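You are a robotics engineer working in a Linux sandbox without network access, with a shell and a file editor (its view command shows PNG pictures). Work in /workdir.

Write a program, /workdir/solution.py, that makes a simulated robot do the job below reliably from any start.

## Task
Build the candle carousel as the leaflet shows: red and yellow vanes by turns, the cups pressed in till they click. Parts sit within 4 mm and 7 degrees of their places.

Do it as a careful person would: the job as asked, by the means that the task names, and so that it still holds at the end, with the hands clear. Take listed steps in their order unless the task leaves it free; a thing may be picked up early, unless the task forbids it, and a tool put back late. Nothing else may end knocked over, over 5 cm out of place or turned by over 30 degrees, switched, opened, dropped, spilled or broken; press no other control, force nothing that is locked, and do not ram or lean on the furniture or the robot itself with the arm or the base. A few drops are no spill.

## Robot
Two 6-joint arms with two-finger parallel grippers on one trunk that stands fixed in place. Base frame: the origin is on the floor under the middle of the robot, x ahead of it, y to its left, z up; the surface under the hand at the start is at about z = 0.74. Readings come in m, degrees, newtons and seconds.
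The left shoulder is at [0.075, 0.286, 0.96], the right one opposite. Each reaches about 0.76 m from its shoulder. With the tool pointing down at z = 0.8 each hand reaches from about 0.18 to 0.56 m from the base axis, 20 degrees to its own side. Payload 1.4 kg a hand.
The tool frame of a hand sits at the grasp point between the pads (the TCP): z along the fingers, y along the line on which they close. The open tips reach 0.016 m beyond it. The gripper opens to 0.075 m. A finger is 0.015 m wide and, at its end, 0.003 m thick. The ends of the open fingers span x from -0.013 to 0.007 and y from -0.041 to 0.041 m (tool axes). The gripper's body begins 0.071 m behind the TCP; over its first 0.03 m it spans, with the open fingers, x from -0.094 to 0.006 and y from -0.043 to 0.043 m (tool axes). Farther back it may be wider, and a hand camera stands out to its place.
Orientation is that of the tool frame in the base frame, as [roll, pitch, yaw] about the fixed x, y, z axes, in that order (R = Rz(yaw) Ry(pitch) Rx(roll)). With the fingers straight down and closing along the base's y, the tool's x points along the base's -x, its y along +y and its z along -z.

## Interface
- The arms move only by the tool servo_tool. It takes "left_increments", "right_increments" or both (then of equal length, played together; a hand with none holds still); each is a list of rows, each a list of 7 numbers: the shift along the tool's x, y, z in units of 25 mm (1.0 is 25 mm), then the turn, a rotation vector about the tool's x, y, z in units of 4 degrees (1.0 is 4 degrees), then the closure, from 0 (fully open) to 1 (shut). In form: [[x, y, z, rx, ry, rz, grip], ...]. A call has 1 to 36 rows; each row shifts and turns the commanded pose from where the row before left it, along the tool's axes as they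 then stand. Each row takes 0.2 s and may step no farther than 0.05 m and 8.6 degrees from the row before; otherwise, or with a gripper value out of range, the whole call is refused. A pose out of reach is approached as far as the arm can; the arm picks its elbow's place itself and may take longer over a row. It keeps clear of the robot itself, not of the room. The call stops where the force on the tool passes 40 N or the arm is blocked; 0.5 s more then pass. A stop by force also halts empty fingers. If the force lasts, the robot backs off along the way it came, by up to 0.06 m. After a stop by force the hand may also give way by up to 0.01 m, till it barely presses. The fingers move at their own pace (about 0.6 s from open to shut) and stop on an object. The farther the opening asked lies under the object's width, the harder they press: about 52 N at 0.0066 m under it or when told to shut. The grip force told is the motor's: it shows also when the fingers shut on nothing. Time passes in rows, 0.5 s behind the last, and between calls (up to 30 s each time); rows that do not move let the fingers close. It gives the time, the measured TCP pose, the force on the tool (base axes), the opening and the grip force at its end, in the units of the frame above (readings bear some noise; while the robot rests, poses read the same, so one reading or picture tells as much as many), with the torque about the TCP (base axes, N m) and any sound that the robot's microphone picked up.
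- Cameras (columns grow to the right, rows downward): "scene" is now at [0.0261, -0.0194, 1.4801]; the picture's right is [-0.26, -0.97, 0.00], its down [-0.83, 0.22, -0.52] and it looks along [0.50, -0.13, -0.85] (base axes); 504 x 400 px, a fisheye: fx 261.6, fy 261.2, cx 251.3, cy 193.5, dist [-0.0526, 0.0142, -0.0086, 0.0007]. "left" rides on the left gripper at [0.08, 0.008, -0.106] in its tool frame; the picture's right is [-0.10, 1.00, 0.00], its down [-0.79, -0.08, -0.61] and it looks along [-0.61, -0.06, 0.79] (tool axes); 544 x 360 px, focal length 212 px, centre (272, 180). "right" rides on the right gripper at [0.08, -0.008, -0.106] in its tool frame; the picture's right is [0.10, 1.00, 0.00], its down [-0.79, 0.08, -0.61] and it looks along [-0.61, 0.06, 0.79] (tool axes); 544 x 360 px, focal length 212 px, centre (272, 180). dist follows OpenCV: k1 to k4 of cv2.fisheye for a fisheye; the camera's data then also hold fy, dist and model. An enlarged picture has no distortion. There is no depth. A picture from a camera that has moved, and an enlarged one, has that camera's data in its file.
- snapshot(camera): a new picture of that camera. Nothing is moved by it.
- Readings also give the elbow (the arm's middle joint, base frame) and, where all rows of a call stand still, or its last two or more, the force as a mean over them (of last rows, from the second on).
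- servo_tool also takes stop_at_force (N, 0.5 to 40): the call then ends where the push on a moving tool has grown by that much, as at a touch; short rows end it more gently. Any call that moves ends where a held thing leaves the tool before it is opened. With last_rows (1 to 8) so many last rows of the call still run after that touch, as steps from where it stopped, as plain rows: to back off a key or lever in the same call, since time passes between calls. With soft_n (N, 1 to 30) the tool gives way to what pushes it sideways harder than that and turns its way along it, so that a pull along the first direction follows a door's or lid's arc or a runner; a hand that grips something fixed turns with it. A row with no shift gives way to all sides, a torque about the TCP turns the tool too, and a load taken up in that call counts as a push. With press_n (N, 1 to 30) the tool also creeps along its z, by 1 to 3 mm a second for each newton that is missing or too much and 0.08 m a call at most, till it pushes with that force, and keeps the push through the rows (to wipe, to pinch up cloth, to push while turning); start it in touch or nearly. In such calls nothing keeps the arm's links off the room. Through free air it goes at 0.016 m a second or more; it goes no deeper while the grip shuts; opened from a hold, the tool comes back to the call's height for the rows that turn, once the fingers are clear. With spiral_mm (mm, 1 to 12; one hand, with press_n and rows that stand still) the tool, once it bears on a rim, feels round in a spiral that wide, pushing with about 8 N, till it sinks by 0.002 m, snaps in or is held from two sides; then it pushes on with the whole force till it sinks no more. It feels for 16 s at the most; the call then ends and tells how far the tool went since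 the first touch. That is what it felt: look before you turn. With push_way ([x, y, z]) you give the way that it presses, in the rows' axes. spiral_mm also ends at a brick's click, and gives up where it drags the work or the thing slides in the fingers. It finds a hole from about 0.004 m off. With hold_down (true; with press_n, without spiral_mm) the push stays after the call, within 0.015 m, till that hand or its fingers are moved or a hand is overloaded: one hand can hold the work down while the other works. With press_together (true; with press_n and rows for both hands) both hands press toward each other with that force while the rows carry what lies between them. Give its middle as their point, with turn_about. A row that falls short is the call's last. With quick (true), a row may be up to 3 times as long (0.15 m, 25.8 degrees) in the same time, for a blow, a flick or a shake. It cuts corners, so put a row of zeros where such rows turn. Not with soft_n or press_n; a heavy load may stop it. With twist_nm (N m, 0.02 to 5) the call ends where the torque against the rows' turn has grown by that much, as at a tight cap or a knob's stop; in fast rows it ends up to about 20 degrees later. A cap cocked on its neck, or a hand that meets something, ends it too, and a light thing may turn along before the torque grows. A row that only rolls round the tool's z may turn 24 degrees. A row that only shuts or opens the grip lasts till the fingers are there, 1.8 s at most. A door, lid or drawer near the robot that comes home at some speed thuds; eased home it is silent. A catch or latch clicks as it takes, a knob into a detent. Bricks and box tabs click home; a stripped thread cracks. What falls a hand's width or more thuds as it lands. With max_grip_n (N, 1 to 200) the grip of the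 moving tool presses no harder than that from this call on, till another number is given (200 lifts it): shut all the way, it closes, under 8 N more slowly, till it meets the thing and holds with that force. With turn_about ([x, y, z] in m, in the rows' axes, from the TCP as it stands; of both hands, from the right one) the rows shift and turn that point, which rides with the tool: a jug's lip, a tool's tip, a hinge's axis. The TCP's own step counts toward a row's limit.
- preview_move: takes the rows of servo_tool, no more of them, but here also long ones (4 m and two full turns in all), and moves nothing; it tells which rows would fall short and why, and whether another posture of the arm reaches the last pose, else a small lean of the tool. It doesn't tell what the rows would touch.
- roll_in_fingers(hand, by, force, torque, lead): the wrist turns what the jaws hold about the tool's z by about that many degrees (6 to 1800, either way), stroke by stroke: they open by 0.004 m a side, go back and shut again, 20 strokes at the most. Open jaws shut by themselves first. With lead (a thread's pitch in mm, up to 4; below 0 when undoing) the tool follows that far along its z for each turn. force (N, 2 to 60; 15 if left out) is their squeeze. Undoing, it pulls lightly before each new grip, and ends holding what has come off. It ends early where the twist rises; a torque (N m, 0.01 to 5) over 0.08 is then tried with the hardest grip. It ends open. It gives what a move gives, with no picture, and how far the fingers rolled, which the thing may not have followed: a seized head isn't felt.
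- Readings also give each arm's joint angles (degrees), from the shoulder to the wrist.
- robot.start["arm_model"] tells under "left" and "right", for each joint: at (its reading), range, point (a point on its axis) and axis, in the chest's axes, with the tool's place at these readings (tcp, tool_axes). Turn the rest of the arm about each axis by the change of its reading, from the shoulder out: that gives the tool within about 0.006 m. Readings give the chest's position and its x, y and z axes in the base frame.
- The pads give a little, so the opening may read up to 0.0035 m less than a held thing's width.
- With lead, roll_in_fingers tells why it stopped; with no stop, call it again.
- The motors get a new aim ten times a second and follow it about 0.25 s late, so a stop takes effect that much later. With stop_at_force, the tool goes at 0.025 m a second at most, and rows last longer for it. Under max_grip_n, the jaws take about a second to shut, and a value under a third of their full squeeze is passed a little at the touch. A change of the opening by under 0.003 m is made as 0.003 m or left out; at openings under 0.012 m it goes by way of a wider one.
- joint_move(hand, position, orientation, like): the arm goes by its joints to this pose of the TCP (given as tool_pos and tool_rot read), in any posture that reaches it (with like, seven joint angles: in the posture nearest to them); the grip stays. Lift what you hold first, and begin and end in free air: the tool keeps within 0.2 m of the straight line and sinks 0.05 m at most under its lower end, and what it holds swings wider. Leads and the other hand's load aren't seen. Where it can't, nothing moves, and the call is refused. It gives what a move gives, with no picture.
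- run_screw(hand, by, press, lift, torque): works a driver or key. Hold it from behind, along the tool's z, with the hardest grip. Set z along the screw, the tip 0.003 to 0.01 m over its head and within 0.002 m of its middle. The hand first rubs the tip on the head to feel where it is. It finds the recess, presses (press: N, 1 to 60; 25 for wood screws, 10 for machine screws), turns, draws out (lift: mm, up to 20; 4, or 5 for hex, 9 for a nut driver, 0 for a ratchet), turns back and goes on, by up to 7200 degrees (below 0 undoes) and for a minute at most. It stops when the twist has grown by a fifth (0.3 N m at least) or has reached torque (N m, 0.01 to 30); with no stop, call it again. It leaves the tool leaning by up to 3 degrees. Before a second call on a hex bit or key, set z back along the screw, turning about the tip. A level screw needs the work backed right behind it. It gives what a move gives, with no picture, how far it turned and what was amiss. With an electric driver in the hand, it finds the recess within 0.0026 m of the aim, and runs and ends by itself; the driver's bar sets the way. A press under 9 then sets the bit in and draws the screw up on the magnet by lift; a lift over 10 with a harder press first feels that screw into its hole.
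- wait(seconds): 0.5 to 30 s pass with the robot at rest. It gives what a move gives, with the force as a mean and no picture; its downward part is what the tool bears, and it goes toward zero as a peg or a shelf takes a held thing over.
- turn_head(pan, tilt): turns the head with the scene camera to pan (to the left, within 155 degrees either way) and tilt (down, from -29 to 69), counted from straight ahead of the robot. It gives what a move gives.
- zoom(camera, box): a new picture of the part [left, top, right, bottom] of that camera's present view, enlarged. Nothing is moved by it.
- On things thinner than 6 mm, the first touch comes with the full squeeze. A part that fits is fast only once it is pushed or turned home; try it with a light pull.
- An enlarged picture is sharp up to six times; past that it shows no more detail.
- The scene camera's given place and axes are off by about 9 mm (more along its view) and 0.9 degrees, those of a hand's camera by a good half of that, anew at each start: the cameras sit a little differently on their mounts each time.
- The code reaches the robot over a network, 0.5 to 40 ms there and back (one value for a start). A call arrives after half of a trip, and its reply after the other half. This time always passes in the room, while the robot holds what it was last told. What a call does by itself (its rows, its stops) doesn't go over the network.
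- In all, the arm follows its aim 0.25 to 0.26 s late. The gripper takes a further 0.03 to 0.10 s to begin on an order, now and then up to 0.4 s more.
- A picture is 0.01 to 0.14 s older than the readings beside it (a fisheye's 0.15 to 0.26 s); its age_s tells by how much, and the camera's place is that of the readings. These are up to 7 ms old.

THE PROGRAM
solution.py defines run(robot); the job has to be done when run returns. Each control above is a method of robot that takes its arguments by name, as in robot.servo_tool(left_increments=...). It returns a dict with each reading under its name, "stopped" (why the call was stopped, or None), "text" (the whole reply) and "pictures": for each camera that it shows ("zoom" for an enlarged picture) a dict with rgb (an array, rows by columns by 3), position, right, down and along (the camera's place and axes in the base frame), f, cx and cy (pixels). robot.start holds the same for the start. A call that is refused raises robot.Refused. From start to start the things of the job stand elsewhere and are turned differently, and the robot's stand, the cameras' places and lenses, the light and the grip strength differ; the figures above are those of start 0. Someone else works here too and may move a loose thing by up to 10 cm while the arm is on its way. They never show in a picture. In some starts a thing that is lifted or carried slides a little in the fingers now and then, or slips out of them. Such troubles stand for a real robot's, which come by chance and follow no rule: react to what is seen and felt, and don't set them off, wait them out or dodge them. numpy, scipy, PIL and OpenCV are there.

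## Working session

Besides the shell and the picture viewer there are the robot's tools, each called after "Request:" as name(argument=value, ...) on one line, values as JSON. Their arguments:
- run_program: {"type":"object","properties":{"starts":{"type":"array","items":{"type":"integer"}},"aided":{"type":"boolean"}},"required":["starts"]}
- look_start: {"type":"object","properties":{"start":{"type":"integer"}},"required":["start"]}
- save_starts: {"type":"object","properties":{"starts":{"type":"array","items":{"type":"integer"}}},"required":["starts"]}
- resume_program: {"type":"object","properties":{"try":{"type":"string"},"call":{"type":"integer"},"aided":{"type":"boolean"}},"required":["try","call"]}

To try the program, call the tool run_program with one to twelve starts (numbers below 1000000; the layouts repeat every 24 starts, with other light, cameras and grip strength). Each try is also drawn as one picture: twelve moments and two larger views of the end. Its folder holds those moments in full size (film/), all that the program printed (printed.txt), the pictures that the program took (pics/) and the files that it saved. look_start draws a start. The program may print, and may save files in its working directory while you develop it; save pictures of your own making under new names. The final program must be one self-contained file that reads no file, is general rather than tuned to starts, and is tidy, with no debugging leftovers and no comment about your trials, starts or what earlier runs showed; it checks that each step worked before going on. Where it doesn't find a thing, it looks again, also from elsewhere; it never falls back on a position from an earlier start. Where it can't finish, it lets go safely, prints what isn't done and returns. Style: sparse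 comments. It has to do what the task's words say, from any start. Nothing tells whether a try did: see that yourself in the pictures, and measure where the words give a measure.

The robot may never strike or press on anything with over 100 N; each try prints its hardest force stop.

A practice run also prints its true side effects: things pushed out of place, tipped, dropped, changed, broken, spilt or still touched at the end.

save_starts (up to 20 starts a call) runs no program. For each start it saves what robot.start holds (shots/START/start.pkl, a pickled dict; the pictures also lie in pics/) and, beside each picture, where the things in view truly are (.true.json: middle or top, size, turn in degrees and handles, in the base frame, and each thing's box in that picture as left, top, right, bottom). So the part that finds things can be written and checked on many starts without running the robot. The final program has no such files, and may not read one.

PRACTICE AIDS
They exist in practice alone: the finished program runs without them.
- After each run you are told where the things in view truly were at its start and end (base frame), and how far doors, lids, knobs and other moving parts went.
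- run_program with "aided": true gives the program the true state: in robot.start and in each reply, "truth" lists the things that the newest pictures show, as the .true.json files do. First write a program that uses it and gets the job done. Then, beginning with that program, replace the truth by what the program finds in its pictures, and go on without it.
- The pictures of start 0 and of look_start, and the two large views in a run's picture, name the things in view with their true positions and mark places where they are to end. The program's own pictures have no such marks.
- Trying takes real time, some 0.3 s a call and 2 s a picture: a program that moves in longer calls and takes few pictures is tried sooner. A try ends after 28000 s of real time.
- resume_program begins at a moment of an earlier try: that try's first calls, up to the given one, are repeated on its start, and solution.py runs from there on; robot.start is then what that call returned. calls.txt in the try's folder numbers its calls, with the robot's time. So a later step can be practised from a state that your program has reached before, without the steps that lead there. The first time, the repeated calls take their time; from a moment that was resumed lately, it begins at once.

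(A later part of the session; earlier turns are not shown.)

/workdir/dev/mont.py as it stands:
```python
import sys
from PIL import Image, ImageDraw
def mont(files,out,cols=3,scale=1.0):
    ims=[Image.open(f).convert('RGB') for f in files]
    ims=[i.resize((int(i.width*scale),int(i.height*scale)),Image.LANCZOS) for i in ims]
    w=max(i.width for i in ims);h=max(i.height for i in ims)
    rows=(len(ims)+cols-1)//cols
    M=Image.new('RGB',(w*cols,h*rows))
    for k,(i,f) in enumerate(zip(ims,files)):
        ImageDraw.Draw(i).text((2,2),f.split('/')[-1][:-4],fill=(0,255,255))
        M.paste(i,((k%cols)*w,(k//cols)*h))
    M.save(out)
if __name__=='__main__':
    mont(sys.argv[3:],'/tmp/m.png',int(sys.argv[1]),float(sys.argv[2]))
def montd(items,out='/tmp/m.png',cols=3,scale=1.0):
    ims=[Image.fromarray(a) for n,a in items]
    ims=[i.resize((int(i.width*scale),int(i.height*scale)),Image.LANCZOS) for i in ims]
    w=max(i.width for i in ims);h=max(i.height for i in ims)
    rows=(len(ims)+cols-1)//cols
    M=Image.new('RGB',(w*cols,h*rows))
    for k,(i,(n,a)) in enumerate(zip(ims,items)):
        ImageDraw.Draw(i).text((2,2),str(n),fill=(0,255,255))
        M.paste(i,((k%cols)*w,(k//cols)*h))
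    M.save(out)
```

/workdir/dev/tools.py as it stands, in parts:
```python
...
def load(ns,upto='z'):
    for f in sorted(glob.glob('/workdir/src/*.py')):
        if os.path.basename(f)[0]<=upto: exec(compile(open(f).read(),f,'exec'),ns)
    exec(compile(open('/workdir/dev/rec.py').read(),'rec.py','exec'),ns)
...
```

Request:
run_program(starts=[115,74,77,80,82,84,86,88,90,92,93,94])

```text
start 115: the program ran to its end; ended at 2086 s after 1217 calls; force stops 0; side effects: none; picture: runs/043_start115/film.png
truly, at the start (base frame, m): carousel base middle [0.541, -0.013, 0.789], turned -31.0 degrees; carousel turntable middle [0.372, -0.475, 0.836], turned 166.0 degrees; peg pumpkin middle [0.497, -0.528, 0.765], turned 36.0 degrees; slim candle middle [0.472, 0.371, 0.787], turned -89.0 degrees; peg pumpkin middle [0.325, -0.157, 0.765], turned 112.0 degrees; slim candle middle [0.474, 0.296, 0.787], turned -89.0 degrees; peg pumpkin middle [0.369, -0.363, 0.765], turned 66.0 degrees; slim candle middle [0.475, 0.221, 0.787], turned -89.0 degrees; fan hub middle [0.362, -0.233, 0.764], turned 8.0 degrees; red leaf vane middle [0.589, 0.452, 0.747], turned 3.0 degrees; yellow leaf vane middle [0.582, 0.223, 0.767], turned 2.0 degrees; red leaf vane middle [0.58, 0.298, 0.767], turned 2.0 degrees; yellow leaf vane middle [0.619, -0.225, 0.766], turned 0.0 degrees; red leaf vane middle [0.619, -0.3, 0.766], turned 0.0 degrees; yellow leaf vane middle [0.813, -0.343, 0.747], turned -141.0 degrees; candle cup middle [0.355, 0.396, 0.757], turned 77.0 degrees
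truly, at the end (base frame, m): carousel base middle [0.539, -0.012, 0.789], turned -31.0 degrees; carousel turntable middle [0.539, -0.012, 0.862], turned -145.0 degrees; peg pumpkin middle [0.499, -0.016, 0.793], turned -2.0 degrees; slim candle middle [0.489, -0.094, 0.808], turned -98.0 degrees; peg pumpkin middle [0.556, 0.024, 0.793], turned 47.0 degrees; slim candle middle [0.635, -0.014, 0.808], turned 170.0 degrees; peg pumpkin middle [0.563, -0.046, 0.793], turned 111.0 degrees; slim candle middle [0.493, 0.072, 0.808], turned -99.0 degrees; fan hub middle [0.539, -0.013, 0.965], turned -134.0 degrees; red leaf vane middle [0.519, 0.058, 0.963], turned 106.0 degrees; yellow leaf vane middle [0.56, -0.084, 0.963], turned -74.0 degrees; red leaf vane middle [0.611, -0.031, 0.963], turned -14.0 degrees; yellow leaf vane middle [0.591, 0.04, 0.963], turned 46.0 degrees; red leaf vane middle [0.488, -0.066, 0.963], turned -134.0 degrees; yellow leaf vane middle [0.467, 0.005, 0.963], turned 166.0 degrees; candle cup middle [0.49, -0.095, 0.766], turned 87.0 degrees
the yellow vane doesn't go into its place
The carousel is built.

start 74: the program ran to its end; ended at 1550 s after 922 calls; force stops 0; side effects: none; picture: runs/043_start74/film.png
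truly, at the start (base frame, m): carousel base middle [0.454, 0.032, 0.789], turned -102.0 degrees; carousel turntable middle [0.303, -0.405, 0.836], turned 156.0 degrees; peg pumpkin middle [0.265, -0.103, 0.765], turned 81.0 degrees; slim candle middle [0.465, 0.422, 0.787], turned -101.0 degrees; peg pumpkin middle [0.428, -0.399, 0.765], turned -65.0 degrees; slim candle middle [0.451, 0.349, 0.787], turned -101.0 degrees; peg pumpkin middle [0.287, -0.172, 0.765], turned 149.0 degrees; slim candle middle [0.437, 0.275, 0.787], turned -101.0 degrees; fan hub middle [0.379, -0.198, 0.764], turned -104.0 degrees; red leaf vane middle [0.553, 0.494, 0.755], turned -113.0 degrees; yellow leaf vane middle [0.541, 0.255, 0.767], turned -10.0 degrees; red leaf vane middle [0.555, 0.329, 0.767], turned -10.0 degrees; yellow leaf vane middle [0.718, -0.095, 0.747], turned 27.0 degrees; red leaf vane middle [0.569, -0.25, 0.766], turned 0.0 degrees; candle cup middle [0.305, 0.403, 0.757], turned 1.0 degrees; candle cup middle [0.272, 0.328, 0.757], turned -94.0 degrees
truly, at the end (base frame, m): carousel base middle [0.454, 0.032, 0.789], turned -102.0 degrees; carousel turntable middle [0.454, 0.032, 0.862], turned -51.0 degrees; peg pumpkin middle [0.415, 0.047, 0.793], turned 109.0 degrees; slim candle middle [0.518, 0.104, 0.808], turned -91.0 degrees; peg pumpkin middle [0.461, -0.008, 0.793], turned 101.0 degrees; slim candle middle [0.36, 0.052, 0.808], turned -152.0 degrees; peg pumpkin middle [0.486, 0.058, 0.793], turned 143.0 degrees; slim candle middle [0.484, -0.059, 0.808], turned -44.0 degrees; fan hub middle [0.454, 0.032, 0.965], turned -145.0 degrees; red leaf vane middle [0.447, 0.106, 0.963], turned 95.0 degrees; yellow leaf vane middle [0.461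, -0.041, 0.963], turned -85.0 degrees; red leaf vane middle [0.393, -0.01, 0.963], turned -145.0 degrees; yellow leaf vane middle [0.387, 0.064, 0.963], turned 155.0 degrees; red leaf vane middle [0.521, 0.001, 0.963], turned -25.0 degrees; yellow leaf vane middle [0.515, 0.075, 0.963], turned 35.0 degrees; candle cup middle [0.36, 0.052, 0.766], turned -44.0 degrees
the red vane sticks in its board
The carousel is built.

start 77: the program ran to its end; ended at 1874 s after 1085 calls; force stops 0; side effects: none; picture: runs/043_start77/film.png
truly, at the start (base frame, m): carousel base middle [0.476, 0.101, 0.789], turned -100.0 degrees; carousel turntable middle [0.373, -0.263, 0.836], turned 179.0 degrees; peg pumpkin middle [0.43, -0.123, 0.765], turned -108.0 degrees; slim candle middle [0.504, 0.469, 0.787], turned -104.0 degrees; peg pumpkin middle [0.766, -0.205, 0.765], turned 143.0 degrees; slim candle middle [0.486, 0.396, 0.787], turned -104.0 degrees; peg pumpkin middle [0.466, -0.364, 0.765], turned 92.0 degrees; slim candle middle [0.468, 0.323, 0.787], turned -104.0 degrees; fan hub middle [0.352, -0.397, 0.764], turned 42.0 degrees; red leaf vane middle [0.624, 0.471, 0.757], turned -56.0 degrees; yellow leaf vane middle [0.572, 0.298, 0.767], turned -13.0 degrees; red leaf vane middle [0.59, 0.371, 0.767], turned -13.0 degrees; yellow leaf vane middle [0.697, 0.005, 0.748], turned 47.0 degrees; red leaf vane middle [0.619, -0.2, 0.766], turned 0.0 degrees; yellow leaf vane middle [0.681, -0.319, 0.747], turned 24.0 degrees; candle cup middle [0.4, 0.582, 0.757], turned 120.0 degrees
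truly, at the end (base frame, m): carousel base middle [0.476, 0.101, 0.789], turned -100.0 degrees; carousel turntable middle [0.476, 0.101, 0.862], turned -24.0 degrees; peg pumpkin middle [0.435, 0.096, 0.793], turned 18.0 degrees; slim candle middle [0.536, 0.175, 0.808], turned -107.0 degrees; peg pumpkin middle [0.492, 0.139, 0.793], turned 94.0 degrees; slim candle middle [0.381, 0.117, 0.808], turned -151.0 degrees; peg pumpkin middle [0.501, 0.068, 0.793], turned -87.0 degrees; slim candle middle [0.509, 0.011, 0.808], turned -70.0 degrees; fan hub middle [0.476, 0.101, 0.965], turned -116.0 degrees; red leaf vane middle [0.456, 0.053, 0.778], turned -135.0 degrees; yellow leaf vane middle [0.55, 0.107, 0.963], turned 4.0 degrees; red leaf vane middle [0.517, 0.04, 0.963], turned -56.0 degrees; yellow leaf vane middle [0.434, 0.163, 0.963], turned 124.0 degrees; red leaf vane middle [0.508, 0.168, 0.963], turned 64.0 degrees; yellow leaf vane middle [0.444, 0.034, 0.963], turned -116.0 degrees; candle cup middle [0.509, 0.011, 0.766], turned -178.0 degrees
the cup isn't where it was
there is no way to bring the red vane to its place
there is no way to bring the red vane to its place
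there is no way to bring the red vane to its place
there is no way to bring the red vane to its place
Not fitted: 1 x red vane

start 80: the program ran to its end; ended at 2109 s after 1207 calls; force stops 0; side effects: none; picture: runs/043_start80/film.png
truly, at the start (base frame, m): carousel base middle [0.487, -0.004, 0.789], turned -88.0 degrees; carousel turntable middle [0.38, -0.453, 0.836], turned -12.0 degrees; peg pumpkin middle [0.505, -0.225, 0.775], turned -90.0 degrees; slim candle middle [0.514, 0.337, 0.787], turned -84.0 degrees; peg pumpkin middle [0.404, -0.201, 0.765], turned -163.0 degrees; slim candle middle [0.522, 0.262, 0.787], turned -84.0 degrees; peg pumpkin middle [0.539, -0.452, 0.765], turned 108.0 degrees; slim candle middle [0.529, 0.188, 0.787], turned -84.0 degrees; fan hub middle [0.308, -0.237, 0.764], turned -118.0 degrees; red leaf vane middle [0.529, 0.479, 0.747], turned 27.0 degrees; yellow leaf vane middle [0.635, 0.199, 0.767], turned 6.0 degrees; red leaf vane middle [0.627, 0.274, 0.767], turned 6.0 degrees; yellow leaf vane middle [0.701, -0.135, 0.747], turned 104.0 degrees; red leaf vane middle [0.724, -0.247, 0.747], turned 33.0 degrees; yellow leaf vane middle [0.756, -0.389, 0.748], turned -137.0 degrees; candle cup middle [0.471, 0.383, 0.756], turned 62.0 degrees
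truly, at the end (base frame, m): carousel base middle [0.487, -0.004, 0.789], turned -88.0 degrees; carousel turntable middle [0.487, -0.004, 0.862], turned 80.0 degrees; peg pumpkin middle [0.514, 0.027, 0.793], turned 115.0 degrees; slim candle middle [0.532, 0.08, 0.808], turned -57.0 degrees; peg pumpkin middle [0.501, -0.043, 0.793], turned -91.0 degrees; slim candle middle [0.391, -0.007, 0.808], turned -137.0 degrees; peg pumpkin middle [0.447, 0.002, 0.793], turned 179.0 degrees; slim candle middle [0.538, -0.086, 0.808], turned -101.0 degrees; fan hub middle [0.487, -0.004, 0.965], turned -161.0 degrees; red leaf vane middle [0.543, -0.053, 0.963], turned -41.0 degrees; yellow leaf vane middle [0.557, 0.02, 0.963], turned 19.0 degrees; red leaf vane middle [0.501, 0.069, 0.963], turned 79.0 degrees; yellow leaf vane middle [0.431, 0.044, 0.963], turned 139.0 degrees; red leaf vane middle [0.417, -0.029, 0.963], turned -161.0 degrees; yellow leaf vane middle [0.473, -0.077, 0.963], turned -101.0 degrees; candle cup middle [0.391, -0.008, 0.766], turned -113.0 degrees
the pumpkin isn't where it was
the pumpkin doesn't go into its place
the right arm was stopped on its way (out of reach)
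The carousel is built.

start 82: the program ran to its end; ended at 1817 s after 1065 calls; force stops 0; side effects: none; picture: runs/043_start82/film.png
truly, at the start (base frame, m): carousel base middle [0.523, -0.007, 0.789], turned -71.0 degrees; carousel turntable middle [0.36, -0.475, 0.836], turned 83.0 degrees; peg pumpkin middle [0.366, -0.214, 0.765], turned -17.0 degrees; slim candle middle [0.469, 0.358, 0.787], turned -90.0 degrees; peg pumpkin middle [0.461, -0.21, 0.765], turned 54.0 degrees; slim candle middle [0.468, 0.283, 0.787], turned -90.0 degrees; peg pumpkin middle [0.322, -0.134, 0.765], turned -89.0 degrees; slim candle middle [0.468, 0.208, 0.787], turned -90.0 degrees; fan hub middle [0.351, -0.302, 0.764], turned -103.0 degrees; red leaf vane middle [0.555, 0.408, 0.751], turned 1.0 degrees; yellow leaf vane middle [0.575, 0.208, 0.767], turned 0.0 degrees; red leaf vane middle [0.575, 0.283, 0.767], turned 0.0 degrees; yellow leaf vane middle [0.696, -0.226, 0.748], turned 25.0 degrees; red leaf vane middle [0.619, -0.3, 0.766], turned 0.0 degrees; yellow leaf vane middle [0.631, -0.472, 0.748], turned -170.0 degrees; candle cup middle [0.471, 0.504, 0.757], turned 144.0 degrees
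truly, at the end (base frame, m): carousel base middle [0.523, -0.007, 0.789], turned -71.0 degrees; carousel turntable middle [0.523, -0.007, 0.862], turned -142.0 degrees; peg pumpkin middle [0.482, -0.012, 0.793], turned 69.0 degrees; slim candle middle [0.54, 0.088, 0.808], turned -37.0 degrees; peg pumpkin middle [0.547, -0.04, 0.793], turned 146.0 degrees; slim candle middle [0.595, -0.069, 0.808], turned -122.0 degrees; peg pumpkin middle [0.538, 0.031, 0.793], turned -65.0 degrees; slim candle middle [0.432, -0.039, 0.808], turned 158.0 degrees; fan hub middle [0.522, -0.007, 0.965], turned -46.0 degrees; red leaf vane middle [0.543, 0.064, 0.963], turned 74.0 degrees; yellow leaf vane middle [0.594, 0.011, 0.963], turned 14.0 degrees; red leaf vane middle [0.451, -0.026, 0.963], turned -166.0 degrees; yellow leaf vane middle [0.471, 0.046, 0.963], turned 134.0 degrees; red leaf vane middle [0.574, -0.06, 0.963], turned -46.0 degrees; yellow leaf vane middle [0.502, -0.078, 0.963], turned -106.0 degrees; candle cup middle [0.54, 0.088, 0.766], turned 0.0 degrees
The carousel is built.

start 84: the program ran to its end; ended at 1773 s after 1023 calls; force stops 0; side effects: none; picture: runs/043_start84/film.png
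truly, at the start (base frame, m): carousel base middle [0.455, 0.027, 0.789], turned -72.0 degrees; carousel turntable middle [0.385, -0.31, 0.836], turned -112.0 degrees; peg pumpkin middle [0.447, -0.182, 0.765], turned -142.0 degrees; slim candle middle [0.458, 0.4, 0.787], turned -89.0 degrees; peg pumpkin middle [0.539, -0.48, 0.765], turned 4.0 degrees; slim candle middle [0.46, 0.325, 0.787], turned -89.0 degrees; peg pumpkin middle [0.768, -0.238, 0.765], turned 65.0 degrees; slim candle middle [0.461, 0.25, 0.787], turned -89.0 degrees; fan hub middle [0.372, -0.181, 0.764], turned -97.0 degrees; red leaf vane middle [0.566, 0.504, 0.747], turned 23.0 degrees; yellow leaf vane middle [0.568, 0.252, 0.767], turned 1.0 degrees; red leaf vane middle [0.566, 0.327, 0.767], turned 1.0 degrees; yellow leaf vane middle [0.619, -0.175, 0.766], turned 0.0 degrees; red leaf vane middle [0.619, -0.25, 0.766], turned 0.0 degrees; yellow leaf vane middle [0.744, -0.345, 0.747], turned -42.0 degrees; candle cup middle [0.347, 0.506, 0.757], turned -170.0 degrees
truly, at the end (base frame, m): carousel base middle [0.455, 0.027, 0.789], turned -72.0 degrees; carousel turntable middle [0.455, 0.027, 0.862], turned -130.0 degrees; peg pumpkin middle [0.462, 0.067, 0.793], turned 150.0 degrees; slim candle middle [0.364, -0.003, 0.808], turned -140.0 degrees; peg pumpkin middle [0.416, 0.013, 0.793], turned 41.0 degrees; slim candle middle [0.475, 0.121, 0.808], turned -31.0 degrees; peg pumpkin middle [0.486, 0.001, 0.793], turned 60.0 degrees; slim candle middle [0.525, -0.037, 0.808], turned -13.0 degrees; fan hub middle [0.455, 0.027, 0.965], turned -75.0 degrees; red leaf vane middle [0.402, -0.025, 0.963], turned -135.0 degrees; yellow leaf vane middle [0.474, -0.045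, 0.963], turned -75.0 degrees; red leaf vane middle [0.436, 0.099, 0.963], turned 105.0 degrees; yellow leaf vane middle [0.508, 0.079, 0.963], turned 45.0 degrees; red leaf vane middle [0.526, 0.008, 0.963], turned -15.0 degrees; yellow leaf vane middle [0.383, 0.046, 0.963], turned 165.0 degrees; candle cup middle [0.475, 0.121, 0.766], turned 38.0 degrees
the pumpkin isn't where it was
the right arm was stopped on its way (stopped in row 6 (right hand): the held thing left the tool; the commanded pose is now the measured one)
the left arm was stopped on its way (stopped in row 5 (left hand): the held thing left the tool; the commanded pose is now the measured one)
The carousel is built.

start 86: the program ran to its end; ended at 1858 s after 1148 calls; force stops 0; side effects: none; picture: runs/043_start86/film.png
truly, at the start (base frame, m): carousel base middle [0.469, 0.059, 0.789], turned -100.0 degrees; carousel turntable middle [0.563, -0.458, 0.836], turned 179.0 degrees; peg pumpkin middle [0.28, -0.152, 0.765], turned 34.0 degrees; slim candle middle [0.402, 0.405, 0.787], turned -90.0 degrees; peg pumpkin middle [0.372, -0.119, 0.765], turned 153.0 degrees; slim candle middle [0.402, 0.33, 0.787], turned -90.0 degrees; peg pumpkin middle [0.275, -0.381, 0.765], turned -75.0 degrees; slim candle middle [0.402, 0.255, 0.787], turned -90.0 degrees; fan hub middle [0.341, -0.302, 0.764], turned -88.0 degrees; red leaf vane middle [0.522, 0.493, 0.747], turned -46.0 degrees; yellow leaf vane middle [0.508, 0.255, 0.767], turned 0.0 degrees; red leaf vane middle [0.508, 0.33, 0.767], turned 0.0 degrees; yellow leaf vane middle [0.727, -0.066, 0.747], turned -2.0 degrees; red leaf vane middle [0.569, -0.25, 0.766], turned 0.0 degrees; yellow leaf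 vane middle [0.569, -0.325, 0.766], turned 0.0 degrees; candle cup middle [0.272, 0.427, 0.757], turned 127.0 degrees
truly, at the end (base frame, m): carousel base middle [0.469, 0.059, 0.789], turned -100.0 degrees; carousel turntable middle [0.469, 0.058, 0.862], turned -132.0 degrees; peg pumpkin middle [0.478, 0.098, 0.793], turned 61.0 degrees; slim candle middle [0.53, 0.133, 0.808], turned -69.0 degrees; peg pumpkin middle [0.43, 0.045, 0.793], turned 74.0 degrees; slim candle middle [0.502, -0.031, 0.808], turned -39.0 degrees; peg pumpkin middle [0.5, 0.03, 0.793], turned 93.0 degrees; slim candle middle [0.375, 0.075, 0.808], turned 141.0 degrees; fan hub middle [0.469, 0.058, 0.965], turned 101.0 degrees; red leaf vane middle [0.525, 0.107, 0.963], turned 41.0 degrees; yellow leaf vane middle [0.539, 0.034, 0.963], turned -19.0 degrees; red leaf vane middle [0.399, 0.083, 0.963], turned 161.0 degrees; yellow leaf vane middle [0.414, 0.01, 0.963], turned -139.0 degrees; red leaf vane middle [0.484, -0.014, 0.963], turned -79.0 degrees; yellow leaf vane middle [0.455, 0.131, 0.963], turned 101.0 degrees; candle cup middle [0.375, 0.075, 0.766], turned -54.0 degrees
the right arm was stopped on its way (out of reach)
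the yellow vane doesn't go into its place
The carousel is built.

start 88: the program ran to its end; ended at 1555 s after 930 calls; force stops 0; side effects: none; picture: runs/043_start88/film.png
truly, at the start (base frame, m): carousel base middle [0.453, 0.015, 0.789], turned -85.0 degrees; carousel turntable middle [0.53, -0.461, 0.836], turned -180.0 degrees; peg pumpkin middle [0.255, -0.091, 0.765], turned -133.0 degrees; slim candle middle [0.46, 0.372, 0.787], turned -99.0 degrees; peg pumpkin middle [0.319, -0.202, 0.765], turned -73.0 degrees; slim candle middle [0.449, 0.298, 0.787], turned -99.0 degrees; peg pumpkin middle [0.377, -0.208, 0.765], turned 84.0 degrees; slim candle middle [0.437, 0.224, 0.787], turned -99.0 degrees; fan hub middle [0.307, -0.359, 0.764], turned -177.0 degrees; red leaf vane middle [0.47, 0.535, 0.747], turned -163.0 degrees; yellow leaf vane middle [0.543, 0.208, 0.767], turned -8.0 degrees; red leaf vane middle [0.554, 0.282, 0.767], turned -8.0 degrees; yellow leaf vane middle [0.746, -0.093, 0.747], turned -61.0 degrees; red leaf vane middle [0.586, -0.249, 0.766], turned -3.0 degrees; candle cup middle [0.315, 0.47, 0.757], turned 53.0 degrees; candle cup middle [0.313, 0.355, 0.757], turned 84.0 degrees
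truly, at the end (base frame, m): carousel base middle [0.453, 0.015, 0.789], turned -85.0 degrees; carousel turntable middle [0.453, 0.015, 0.862], turned -36.0 degrees; peg pumpkin middle [0.413, 0.018, 0.793], turned -86.0 degrees; slim candle middle [0.494, 0.102, 0.808], turned -65.0 degrees; peg pumpkin middle [0.477, 0.048, 0.793], turned -84.0 degrees; slim candle middle [0.357, 0.007, 0.808], turned -145.0 degrees; peg pumpkin middle [0.47, -0.023, 0.793], turned 118.0 degrees; slim candle middle [0.507, -0.064, 0.808], turned -36.0 degrees; fan hub middle [0.453, 0.014, 0.965], turned -119.0 degrees; red leaf vane middle [0.489, 0.079, 0.963], turned 61.0 degrees; yellow leaf vane middle [0.527, 0.015, 0.963], turned 1.0 degrees; red leaf vane middle [0.491, -0.049, 0.963], turned -59.0 degrees; yellow leaf vane middle [0.415, 0.078, 0.963], turned 121.0 degrees; red leaf vane middle [0.379, 0.014, 0.963], turned -179.0 degrees; yellow leaf vane middle [0.417, -0.05, 0.963], turned -119.0 degrees; candle cup middle [0.494, 0.102, 0.766], turned -114.0 degrees
The carousel is built.

start 90: the program ran to its end; ended at 2288 s after 1188 calls; force stops 0; side effects: none; picture: runs/043_start90/film.png
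truly, at the start (base frame, m): carousel base middle [0.493, -0.029, 0.789], turned -83.0 degrees; carousel turntable middle [0.32, -0.362, 0.836], turned -103.0 degrees; peg pumpkin middle [0.463, -0.482, 0.765], turned 17.0 degrees; slim candle middle [0.414, 0.345, 0.787], turned -97.0 degrees; peg pumpkin middle [0.287, -0.244, 0.765], turned -20.0 degrees; slim candle middle [0.405, 0.27, 0.787], turned -97.0 degrees; peg pumpkin middle [0.287, -0.496, 0.765], turned 33.0 degrees; slim candle middle [0.396, 0.196, 0.787], turned -97.0 degrees; fan hub middle [0.296, -0.156, 0.764], turned -133.0 degrees; red leaf vane middle [0.561, 0.439, 0.747], turned 25.0 degrees; yellow leaf vane middle [0.501, 0.183, 0.767], turned -7.0 degrees; red leaf vane middle [0.511, 0.257, 0.767], turned -7.0 degrees; yellow leaf vane middle [0.746, -0.143, 0.747], turned 54.0 degrees; red leaf vane middle [0.557, -0.308, 0.766], turned 6.0 degrees; yellow leaf vane middle [0.573, -0.462, 0.747], turned 114.0 degrees; candle cup middle [0.36, 0.444, 0.757], turned -152.0 degrees
truly, at the end (base frame, m): carousel base middle [0.493, -0.029, 0.789], turned -83.0 degrees; carousel turntable middle [0.493, -0.029, 0.862], turned -49.0 degrees; peg pumpkin middle [0.5, -0.069, 0.793], turned -169.0 degrees; slim candle middle [0.55, -0.106, 0.808], turned -44.0 degrees; peg pumpkin middle [0.523, -0.002, 0.793], turned -7.0 degrees; slim candle middle [0.398, -0.04, 0.808], turned 118.0 degrees; peg pumpkin middle [0.454, -0.016, 0.793], turned 163.0 degrees; slim candle middle [0.531, 0.059, 0.808], turned 157.0 degrees; fan hub middle [0.493, -0.029, 0.965], turned 171.0 degrees; red leaf vane middle [0.447, -0.087, 0.963], turned -129.0 degrees; yellow leaf vane middle [0.539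, 0.028, 0.963], turned 51.0 degrees; red leaf vane middle [0.466, 0.04, 0.963], turned 111.0 degrees; yellow leaf vane middle [0.42, -0.018, 0.963], turned 171.0 degrees; red leaf vane middle [0.566, -0.04, 0.963], turned -9.0 degrees; yellow leaf vane middle [0.52, -0.098, 0.963], turned -69.0 degrees; candle cup middle [0.531, 0.059, 0.766], turned 35.0 degrees
the yellow vane isn't where it was
the yellow vane isn't where it should be in the fingers
the yellow vane isn't where it should be in the fingers
the yellow vane isn't where it should be in the fingers
the yellow vane isn't where it should be in the fingers
the left hand doesn't reach that far
The carousel is built.

start 92: the program ran to its end; ended at 1568 s after 939 calls; force stops 0; side effects: none; picture: runs/043_start92/film.png
truly, at the start (base frame, m): carousel base middle [0.46, -0.035, 0.789], turned -99.0 degrees; carousel turntable middle [0.279, -0.488, 0.836], turned -82.0 degrees; peg pumpkin middle [0.317, -0.358, 0.765], turned -138.0 degrees; slim candle middle [0.416, 0.369, 0.787], turned -89.0 degrees; peg pumpkin middle [0.244, -0.327, 0.765], turned -36.0 degrees; slim candle middle [0.417, 0.294, 0.787], turned -89.0 degrees; peg pumpkin middle [0.485, -0.51, 0.765], turned 132.0 degrees; slim candle middle [0.419, 0.219, 0.787], turned -89.0 degrees; fan hub middle [0.267, -0.169, 0.764], turned -76.0 degrees; red leaf vane middle [0.522, 0.371, 0.767], turned 1.0 degrees; yellow leaf vane middle [0.525, 0.221, 0.767], turned 2.0 degrees; red leaf vane middle [0.524, 0.296, 0.767], turned 2.0 degrees; yellow leaf vane middle [0.505, -0.255, 0.766], turned 0.0 degrees; red leaf vane middle [0.505, -0.33, 0.766], turned 0.0 degrees; yellow leaf vane middle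 [0.632, -0.394, 0.747], turned -155.0 degrees; candle cup middle [0.272, 0.393, 0.757], turned -114.0 degrees
truly, at the end (base frame, m): carousel base middle [0.46, -0.035, 0.789], turned -99.0 degrees; carousel turntable middle [0.46, -0.034, 0.862], turned 82.0 degrees; peg pumpkin middle [0.42, -0.029, 0.793], turned 172.0 degrees; slim candle middle [0.52, 0.041, 0.808], turned -60.0 degrees; slim candle middle [0.366, -0.021, 0.808], turned -129.0 degrees; peg pumpkin middle [0.475, -0.072, 0.793], turned -163.0 degrees; slim candle middle [0.496, -0.124, 0.808], turned -178.0 degrees; fan hub middle [0.46, -0.034, 0.965], turned -83.0 degrees; red leaf vane middle [0.392, -0.005, 0.963], turned 157.0 degrees; yellow leaf vane middle [0.528, -0.064, 0.963], turned -23.0 degrees; red leaf vane middle [0.468, -0.108, 0.963], turned -83.0 degrees; yellow leaf vane middle [0.401, -0.078, 0.963], turned -143.0 degrees; red leaf vane middle [0.519, 0.01, 0.963], turned 37.0 degrees; yellow leaf vane middle [0.451, 0.039, 0.963], turned 97.0 degrees; candle cup middle [0.366, -0.021, 0.766], turned -152.0 degrees; candle cup middle [0.52, 0.04, 0.766], turned 98.0 degrees
The carousel is built.

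start 93: the program ran to its end; ended at 1743 s after 1022 calls; force stops 0; side effects: none; picture: runs/043_start93/film.png
truly, at the start (base frame, m): carousel base middle [0.537, 0.012, 0.789], turned -79.0 degrees; carousel turntable middle [0.363, -0.489, 0.836], turned -63.0 degrees; peg pumpkin middle [0.428, -0.336, 0.754], turned -102.0 degrees; slim candle middle [0.452, 0.355, 0.787], turned -90.0 degrees; peg pumpkin middle [0.364, -0.373, 0.755], turned 126.0 degrees; slim candle middle [0.452, 0.28, 0.787], turned -90.0 degrees; peg pumpkin middle [0.501, -0.481, 0.765], turned -47.0 degrees; slim candle middle [0.452, 0.205, 0.787], turned -90.0 degrees; fan hub middle [0.328, -0.158, 0.764], turned -80.0 degrees; red leaf vane middle [0.627, 0.438, 0.748], turned -20.0 degrees; yellow leaf vane middle [0.558, 0.205, 0.767], turned 0.0 degrees; red leaf vane middle [0.558, 0.28, 0.767], turned 0.0 degrees; yellow leaf vane middle [0.625, -0.231, 0.766], turned -3.0 degrees; red leaf vane middle [0.621, -0.306, 0.766], turned -3.0 degrees; yellow leaf vane middle [0.617, -0.381, 0.766], turned -3.0 degrees; candle cup middle [0.492, 0.491, 0.757], turned -98.0 degrees
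truly, at the end (base frame, m): carousel base middle [0.537, 0.012, 0.789], turned -79.0 degrees; carousel turntable middle [0.537, 0.012, 0.862], turned 41.0 degrees; peg pumpkin middle [0.51, 0.043, 0.793], turned 67.0 degrees; slim candle middle [0.599, -0.06, 0.808], turned -49.0 degrees; peg pumpkin middle [0.577, 0.02, 0.793], turned 14.0 degrees; slim candle middle [0.443, -0.006, 0.808], turned 143.0 degrees; peg pumpkin middle [0.524, -0.026, 0.793], turned 74.0 degrees; slim candle middle [0.568, 0.103, 0.808], turned -173.0 degrees; fan hub middle [0.537, 0.012, 0.965], turned -104.0 degrees; red leaf vane middle [0.59, -0.039, 0.963], turned -44.0 degrees; yellow leaf vane middle [0.519, -0.06, 0.963], turned -104.0 degrees; red leaf vane middle [0.466, -0.009, 0.963], turned -164.0 degrees; yellow leaf vane middle [0.608, 0.033, 0.963], turned 16.0 degrees; red leaf vane middle [0.554, 0.084, 0.963], turned 76.0 degrees; yellow leaf vane middle [0.483, 0.063, 0.963], turned 136.0 degrees; candle cup middle [0.443, -0.006, 0.766], turned 131.0 degrees
The carousel is built.

start 94: the program ran to its end; ended at 1907 s after 1085 calls; force stops 0; side effects: none; picture: runs/043_start94/film.png
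truly, at the start (base frame, m): carousel base middle [0.466, 0.042, 0.789], turned 23.0 degrees; carousel turntable middle [0.497, -0.455, 0.836], turned -34.0 degrees; peg pumpkin middle [0.426, -0.185, 0.765], turned 169.0 degrees; slim candle middle [0.454, 0.405, 0.787], turned -88.0 degrees; peg pumpkin middle [0.669, -0.114, 0.765], turned -122.0 degrees; slim candle middle [0.457, 0.33, 0.787], turned -88.0 degrees; peg pumpkin middle [0.35, -0.335, 0.765], turned 88.0 degrees; slim candle middle [0.46, 0.255, 0.787], turned -88.0 degrees; fan hub middle [0.348, -0.208, 0.764], turned 134.0 degrees; red leaf vane middle [0.522, 0.516, 0.747], turned 145.0 degrees; yellow leaf vane middle [0.566, 0.259, 0.767], turned 3.0 degrees; red leaf vane middle [0.563, 0.334, 0.767], turned 3.0 degrees; yellow leaf vane middle [0.619, -0.175, 0.766], turned 0.0 degrees; red leaf vane middle [0.687, -0.262, 0.748], turned 8.0 degrees; yellow leaf vane middle [0.757, -0.36, 0.747], turned -6.0 degrees; candle cup middle [0.384, 0.539, 0.757], turned 8.0 degrees
truly, at the end (base frame, m): carousel base middle [0.466, 0.042, 0.789], turned 23.0 degrees; carousel turntable middle [0.466, 0.042, 0.862], turned -28.0 degrees; slim candle middle [0.523, 0.119, 0.808], turned -76.0 degrees; peg pumpkin middle [0.426, 0.04, 0.793], turned -162.0 degrees; slim candle middle [0.371, 0.054, 0.808], turned -125.0 degrees; peg pumpkin middle [0.488, 0.007, 0.793], turned 109.0 degrees; slim candle middle [0.504, -0.047, 0.808], turned -25.0 degrees; fan hub middle [0.466, 0.042, 0.965], turned 172.0 degrees; red leaf vane middle [0.393, 0.053, 0.963], turned 172.0 degrees; yellow leaf vane middle [0.54, 0.031, 0.963], turned -8.0 degrees; red leaf vane middle [0.494, -0.027, 0.963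], turned -68.0 degrees; yellow leaf vane middle [0.421, -0.016, 0.963], turned -128.0 degrees; red leaf vane middle [0.512, 0.1, 0.963], turned 52.0 degrees; yellow leaf vane middle [0.439, 0.111, 0.963], turned 112.0 degrees; candle cup middle [0.524, 0.119, 0.766], turned -154.0 degrees; candle cup middle [0.371, 0.054, 0.766], turned 101.0 degrees
the left hand was stopped (it met something)
the yellow vane sticks in its board
The carousel is built.
```

View /workdir/runs/043_start77/film.png

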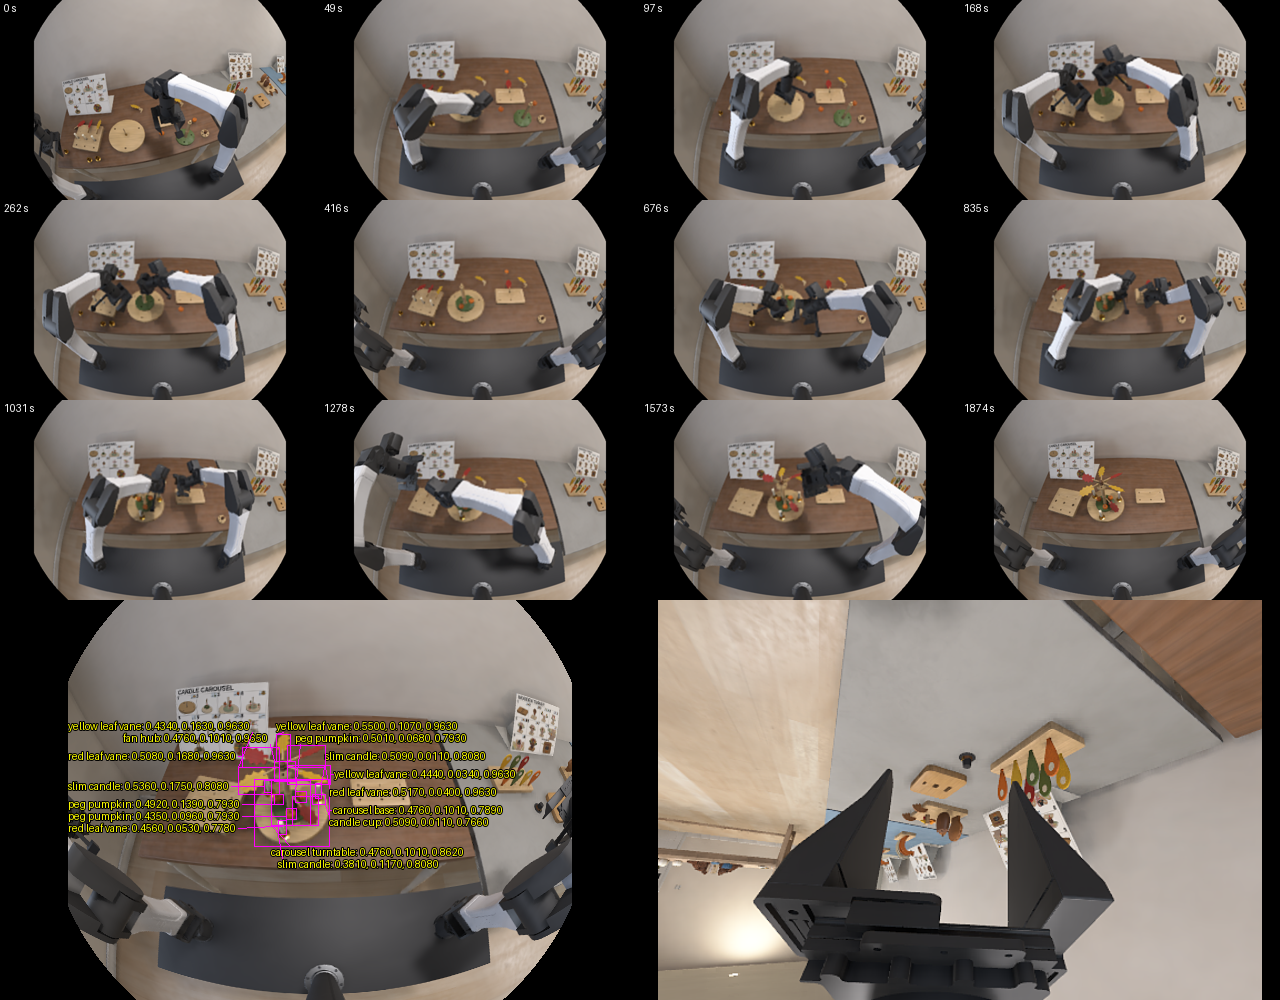

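```bash
cd /workdir; ls runs/043_start77 runs/043_start77/film; ls runs/043_start77/pics | wc -l; tail -5 runs/043_start77/calls.txt; cat runs/043_start77/printed.txt
```

```text
runs/043_start77:
calls.txt
film
film.png
pics
printed.txt
solution.py

runs/043_start77/film:
00_0s.png
01_49s.png
02_97s.png
03_168s.png
04_262s.png
05_416s.png
06_676s.png
07_835s.png
08_1031s.png
09_1278s.png
10_1573s.png
11_1874s.png
666
1081 1873.5 s servo_tool
1082 1873.5 s zoom
1083 1873.5 s zoom
1084 1873.5 s zoom
1085 1873.8 s zoom
the cup isn't where it was
there is no way to bring the red vane to its place
there is no way to bring the red vane to its place
there is no way to bring the red vane to its place
there is no way to bring the red vane to its place
Not fitted: 1 x red vane
```

```bash
cd /workdir/runs/043_start77 && python3 - <<'E'
import json,glob,os
import numpy as np
from PIL import Image
rows=[]
for f in sorted(glob.glob('pics/*.json'),key=lambda f:int(os.path.basename(f).split('_')[0])):
    j=json.load(open(f)); p=np.array(j['position']); n=os.path.basename(f)[:-5]
    rows.append((n,'head' if p[2]>1.4 else 'hand',np.round(p,2).tolist(),round(j['f'])))
print(len(rows))
print(' '.join(r[0].split('_')[0]+('H' if r[1]=='head' else 'h') for r in rows[170:]))
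E
```

```text
333
610h 617H 618H 619H 620H 622h 634h 635H 640h 641h 643h 644h 653h 654h 662H 663H 664H 665H 667h 677h 678H 684h 685h 690h 691h 701h 702h 709H 710H 711H 712H 714h 724h 725H 731h 732h 736h 737h 742h 743h 750H 751H 752H 753H 755h 769h 770H 776h 777h 781h 782h 794h 795h 802H 803H 804H 805H 807h 819h 820H 823h 824h 839h 840H 848h 849h 856h 857h 865h 866h 873H 874H 875H 876H 877H 890H 891H 892H 893H 895h 907h 908H 915h 916h 918h 919h 929h 930h 937H 938H 939H 940H 942h 944H 945H 946H 947H 948H 949H 950H 951H 952H 954H 955H 956H 957H 958H 959H 960H 962h 974h 975H 980h 981h 983h 984h 996h 997h 1005H 1006H 1007H 1008H 1010h 1025h 1026H 1029h 1030h 1042h 1043H 1048h 1049h 1051h 1052h 1061h 1062h 1069H 1070H 1071H 1072H 1073H 1076h 1087H 1088H 1089H 1090H 1091H 1093h 1106h 1107H 1110h 1111h 1123h 1124H 1130h 1131h 1133h 1134h 1140h 1141h 1148H 1149H 1150H 1151H
```

```bash
cd /workdir/runs/043_start77/pics && python3 ../../../dev/mont.py 4 0.7 848_zoom.png 849_zoom.png 856_zoom.png 857_zoom.png 865_zoom.png 866_zoom.png 876_zoom.png 893_zoom.png 915_zoom.png 916_zoom.png 918_zoom.png 919_zoom.png 929_zoom.png 930_zoom.png 940_zoom.png 947_zoom.png; awk '$1>=795 && $1<=900' ../calls.txt | tr '\n' ';'
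```

```text
795 1282.0 s servo_tool;796 1283.2 s servo_tool;797 1283.2 s zoom;798 1283.2 s zoom;799 1288.2 s servo_tool;800 1289.5 s servo_tool;801 1290.6 s servo_tool;802 1291.7 s servo_tool;803 1292.9 s servo_tool;804 1294.2 s servo_tool;805 1295.1 s servo_tool;806 1295.1 s zoom;807 1295.1 s zoom;808 1298.9 s servo_tool;809 1300.7 s servo_tool;810 1302.2 s servo_tool;811 1304.0 s servo_tool;812 1309.3 s servo_tool;813 1314.8 s servo_tool;814 1314.8 s zoom;815 1314.8 s zoom;816 1314.8 s zoom;817 1315.1 s zoom;818 1320.0 s zoom;819 1329.8 s servo_tool;820 1331.5 s servo_tool;821 1332.9 s servo_tool;822 1334.2 s servo_tool;823 1335.5 s servo_tool;824 1342.9 s servo_tool;825 1344.6 s servo_tool;826 1346.3 s servo_tool;827 1348.0 s servo_tool;828 1349.5 s servo_tool;829 1354.9 s servo_tool;830 1354.9 s zoom;831 1354.9 s zoom;832 1355.0 s zoom;833 1355.2 s zoom;834 1370.1 s servo_tool;835 1370.1 s zoom;836 1371.7 s servo_tool;837 1373.1 s servo_tool;838 1374.4 s servo_tool;839 1375.7 s servo_tool;840 1376.8 s servo_tool;841 1377.9 s servo_tool;842 1379.8 s servo_tool;843 1384.3 s servo_tool;844 1388.8 s servo_tool;845 1390.3 s servo_tool;846 1391.3 s wait;847 1391.4 s zoom;848 1391.4 s zoom;849 1396.4 s servo_tool;850 1397.7 s servo_tool;851 1399.0 s servo_tool;852 1400.3 s servo_tool;853 1405.0 s servo_tool;854 1406.0 s wait;855 1406.0 s zoom;856 1406.0 s zoom;857 1407.5 s servo_tool;858 1407.5 s zoom;859 1407.6 s zoom;860 1409.2 s servo_tool;861 1410.3 s servo_tool;862 1411.6 s servo_tool;863 1413.0 s servo_tool;864 1414.3 s servo_tool;865 1417.4 s servo_tool;866 1418.7 s servo_tool;867 1419.6 s servo_tool;868 1419.6 s zoom;869 1419.7 s zoom;870 1420.8 s servo_tool;871 1422.5 s servo_tool;872 1424.0 s servo_tool;873 1425.5 s servo_tool;874 1429.7 s servo_tool;875 1433.6 s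 servo_tool;876 1433.6 s zoom;877 1433.6 s zoom;878 1433.7 s zoom;879 1433.9 s zoom;880 1447.2 s servo_tool;881 1447.2 s zoom;882 1467.0 s servo_tool;883 1467.0 s zoom;884 1467.0 s zoom;885 1467.1 s zoom;886 1467.3 s zoom;887 1479.3 s zoom;888 1479.3 s zoom;889 1479.3 s zoom;890 1479.6 s zoom;891 1493.2 s zoom;892 1493.2 s zoom;893 1493.3 s zoom;894 1493.5 s zoom;895 1506.5 s zoom;896 1506.5 s zoom;897 1506.6 s zoom;898 1506.8 s zoom;899 1515.1 s servo_tool;900 1515.1 s zoom;
```

View /tmp/m.png

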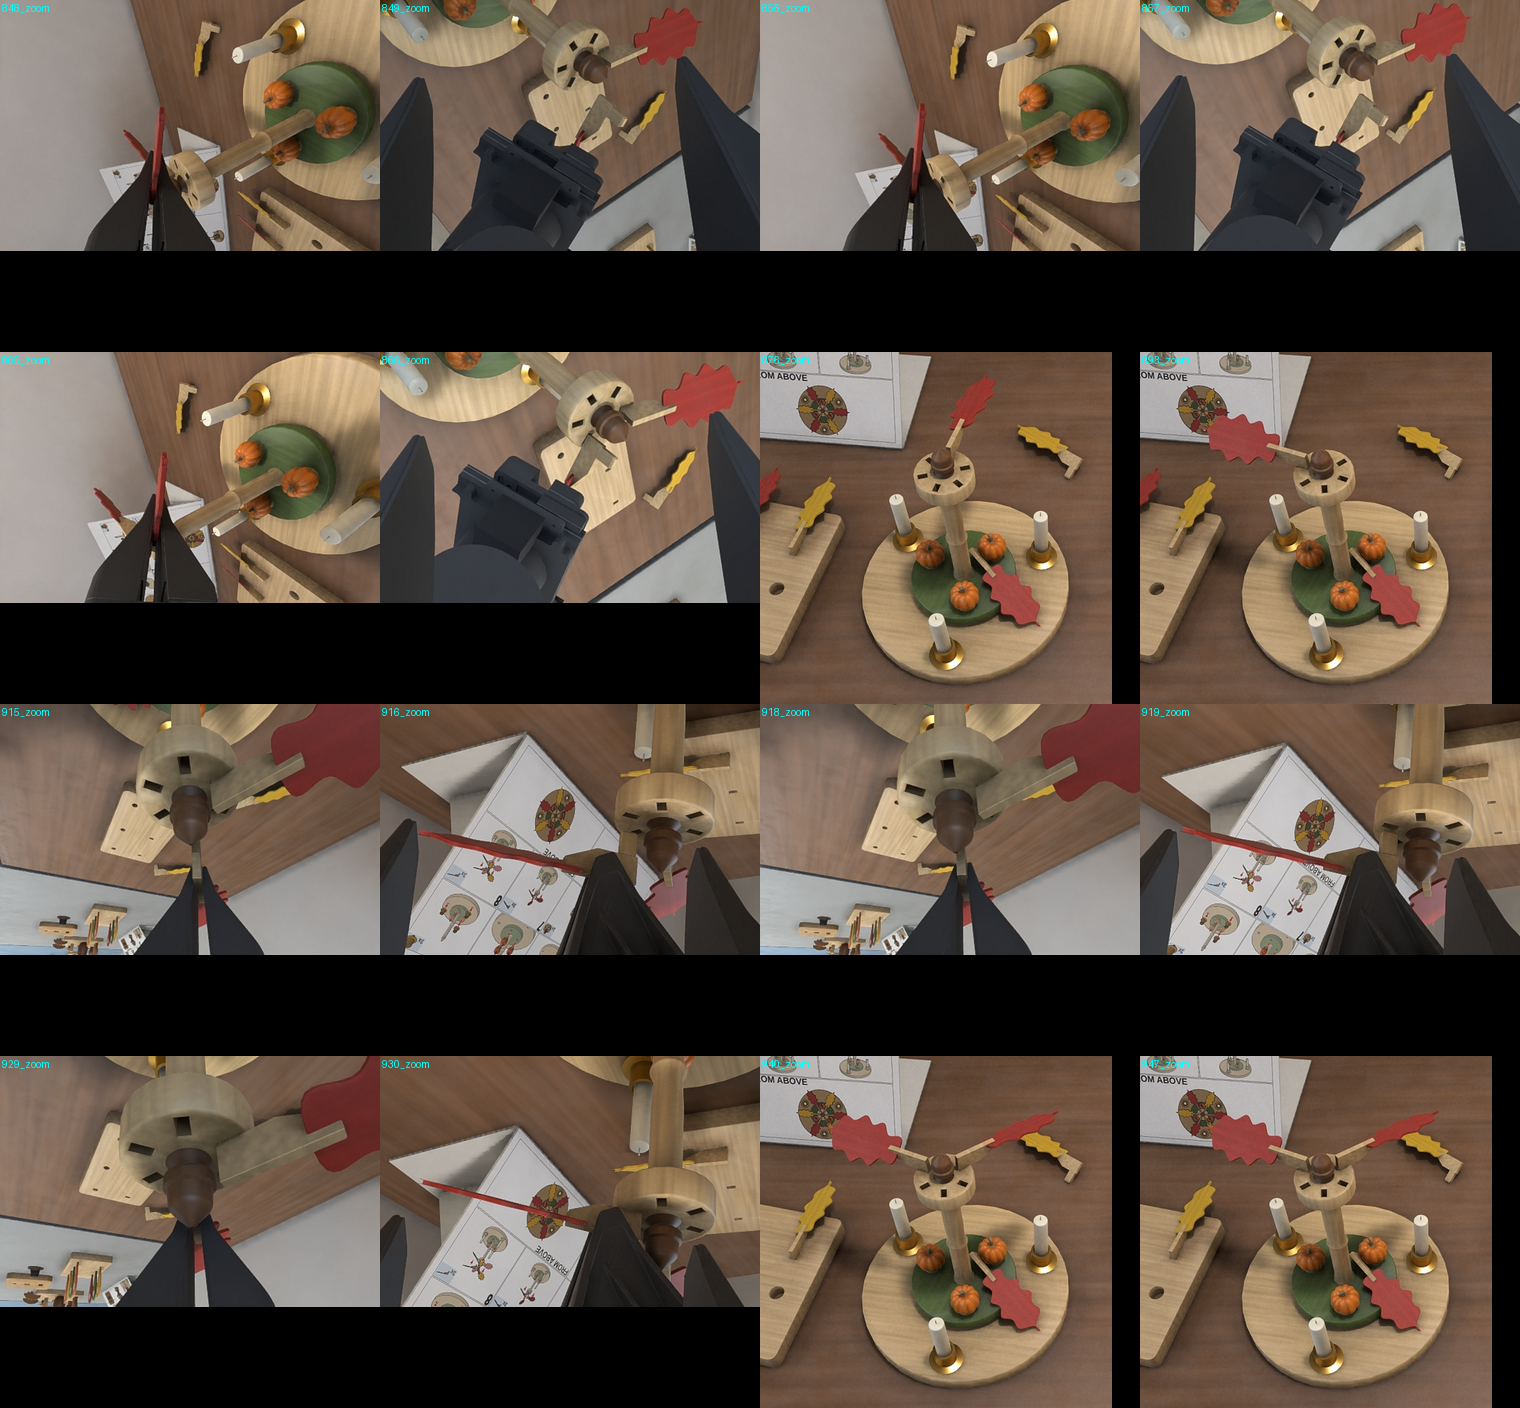

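```bash
cd /workdir/runs/043_start77/pics && python3 ../../../dev/mont.py 3 0.95 807_zoom.png 819_zoom.png 820_zoom.png 823_zoom.png 824_zoom.png 839_zoom.png 840_zoom.png 849_zoom.png 866_zoom.png
```

```text
(no output)
```

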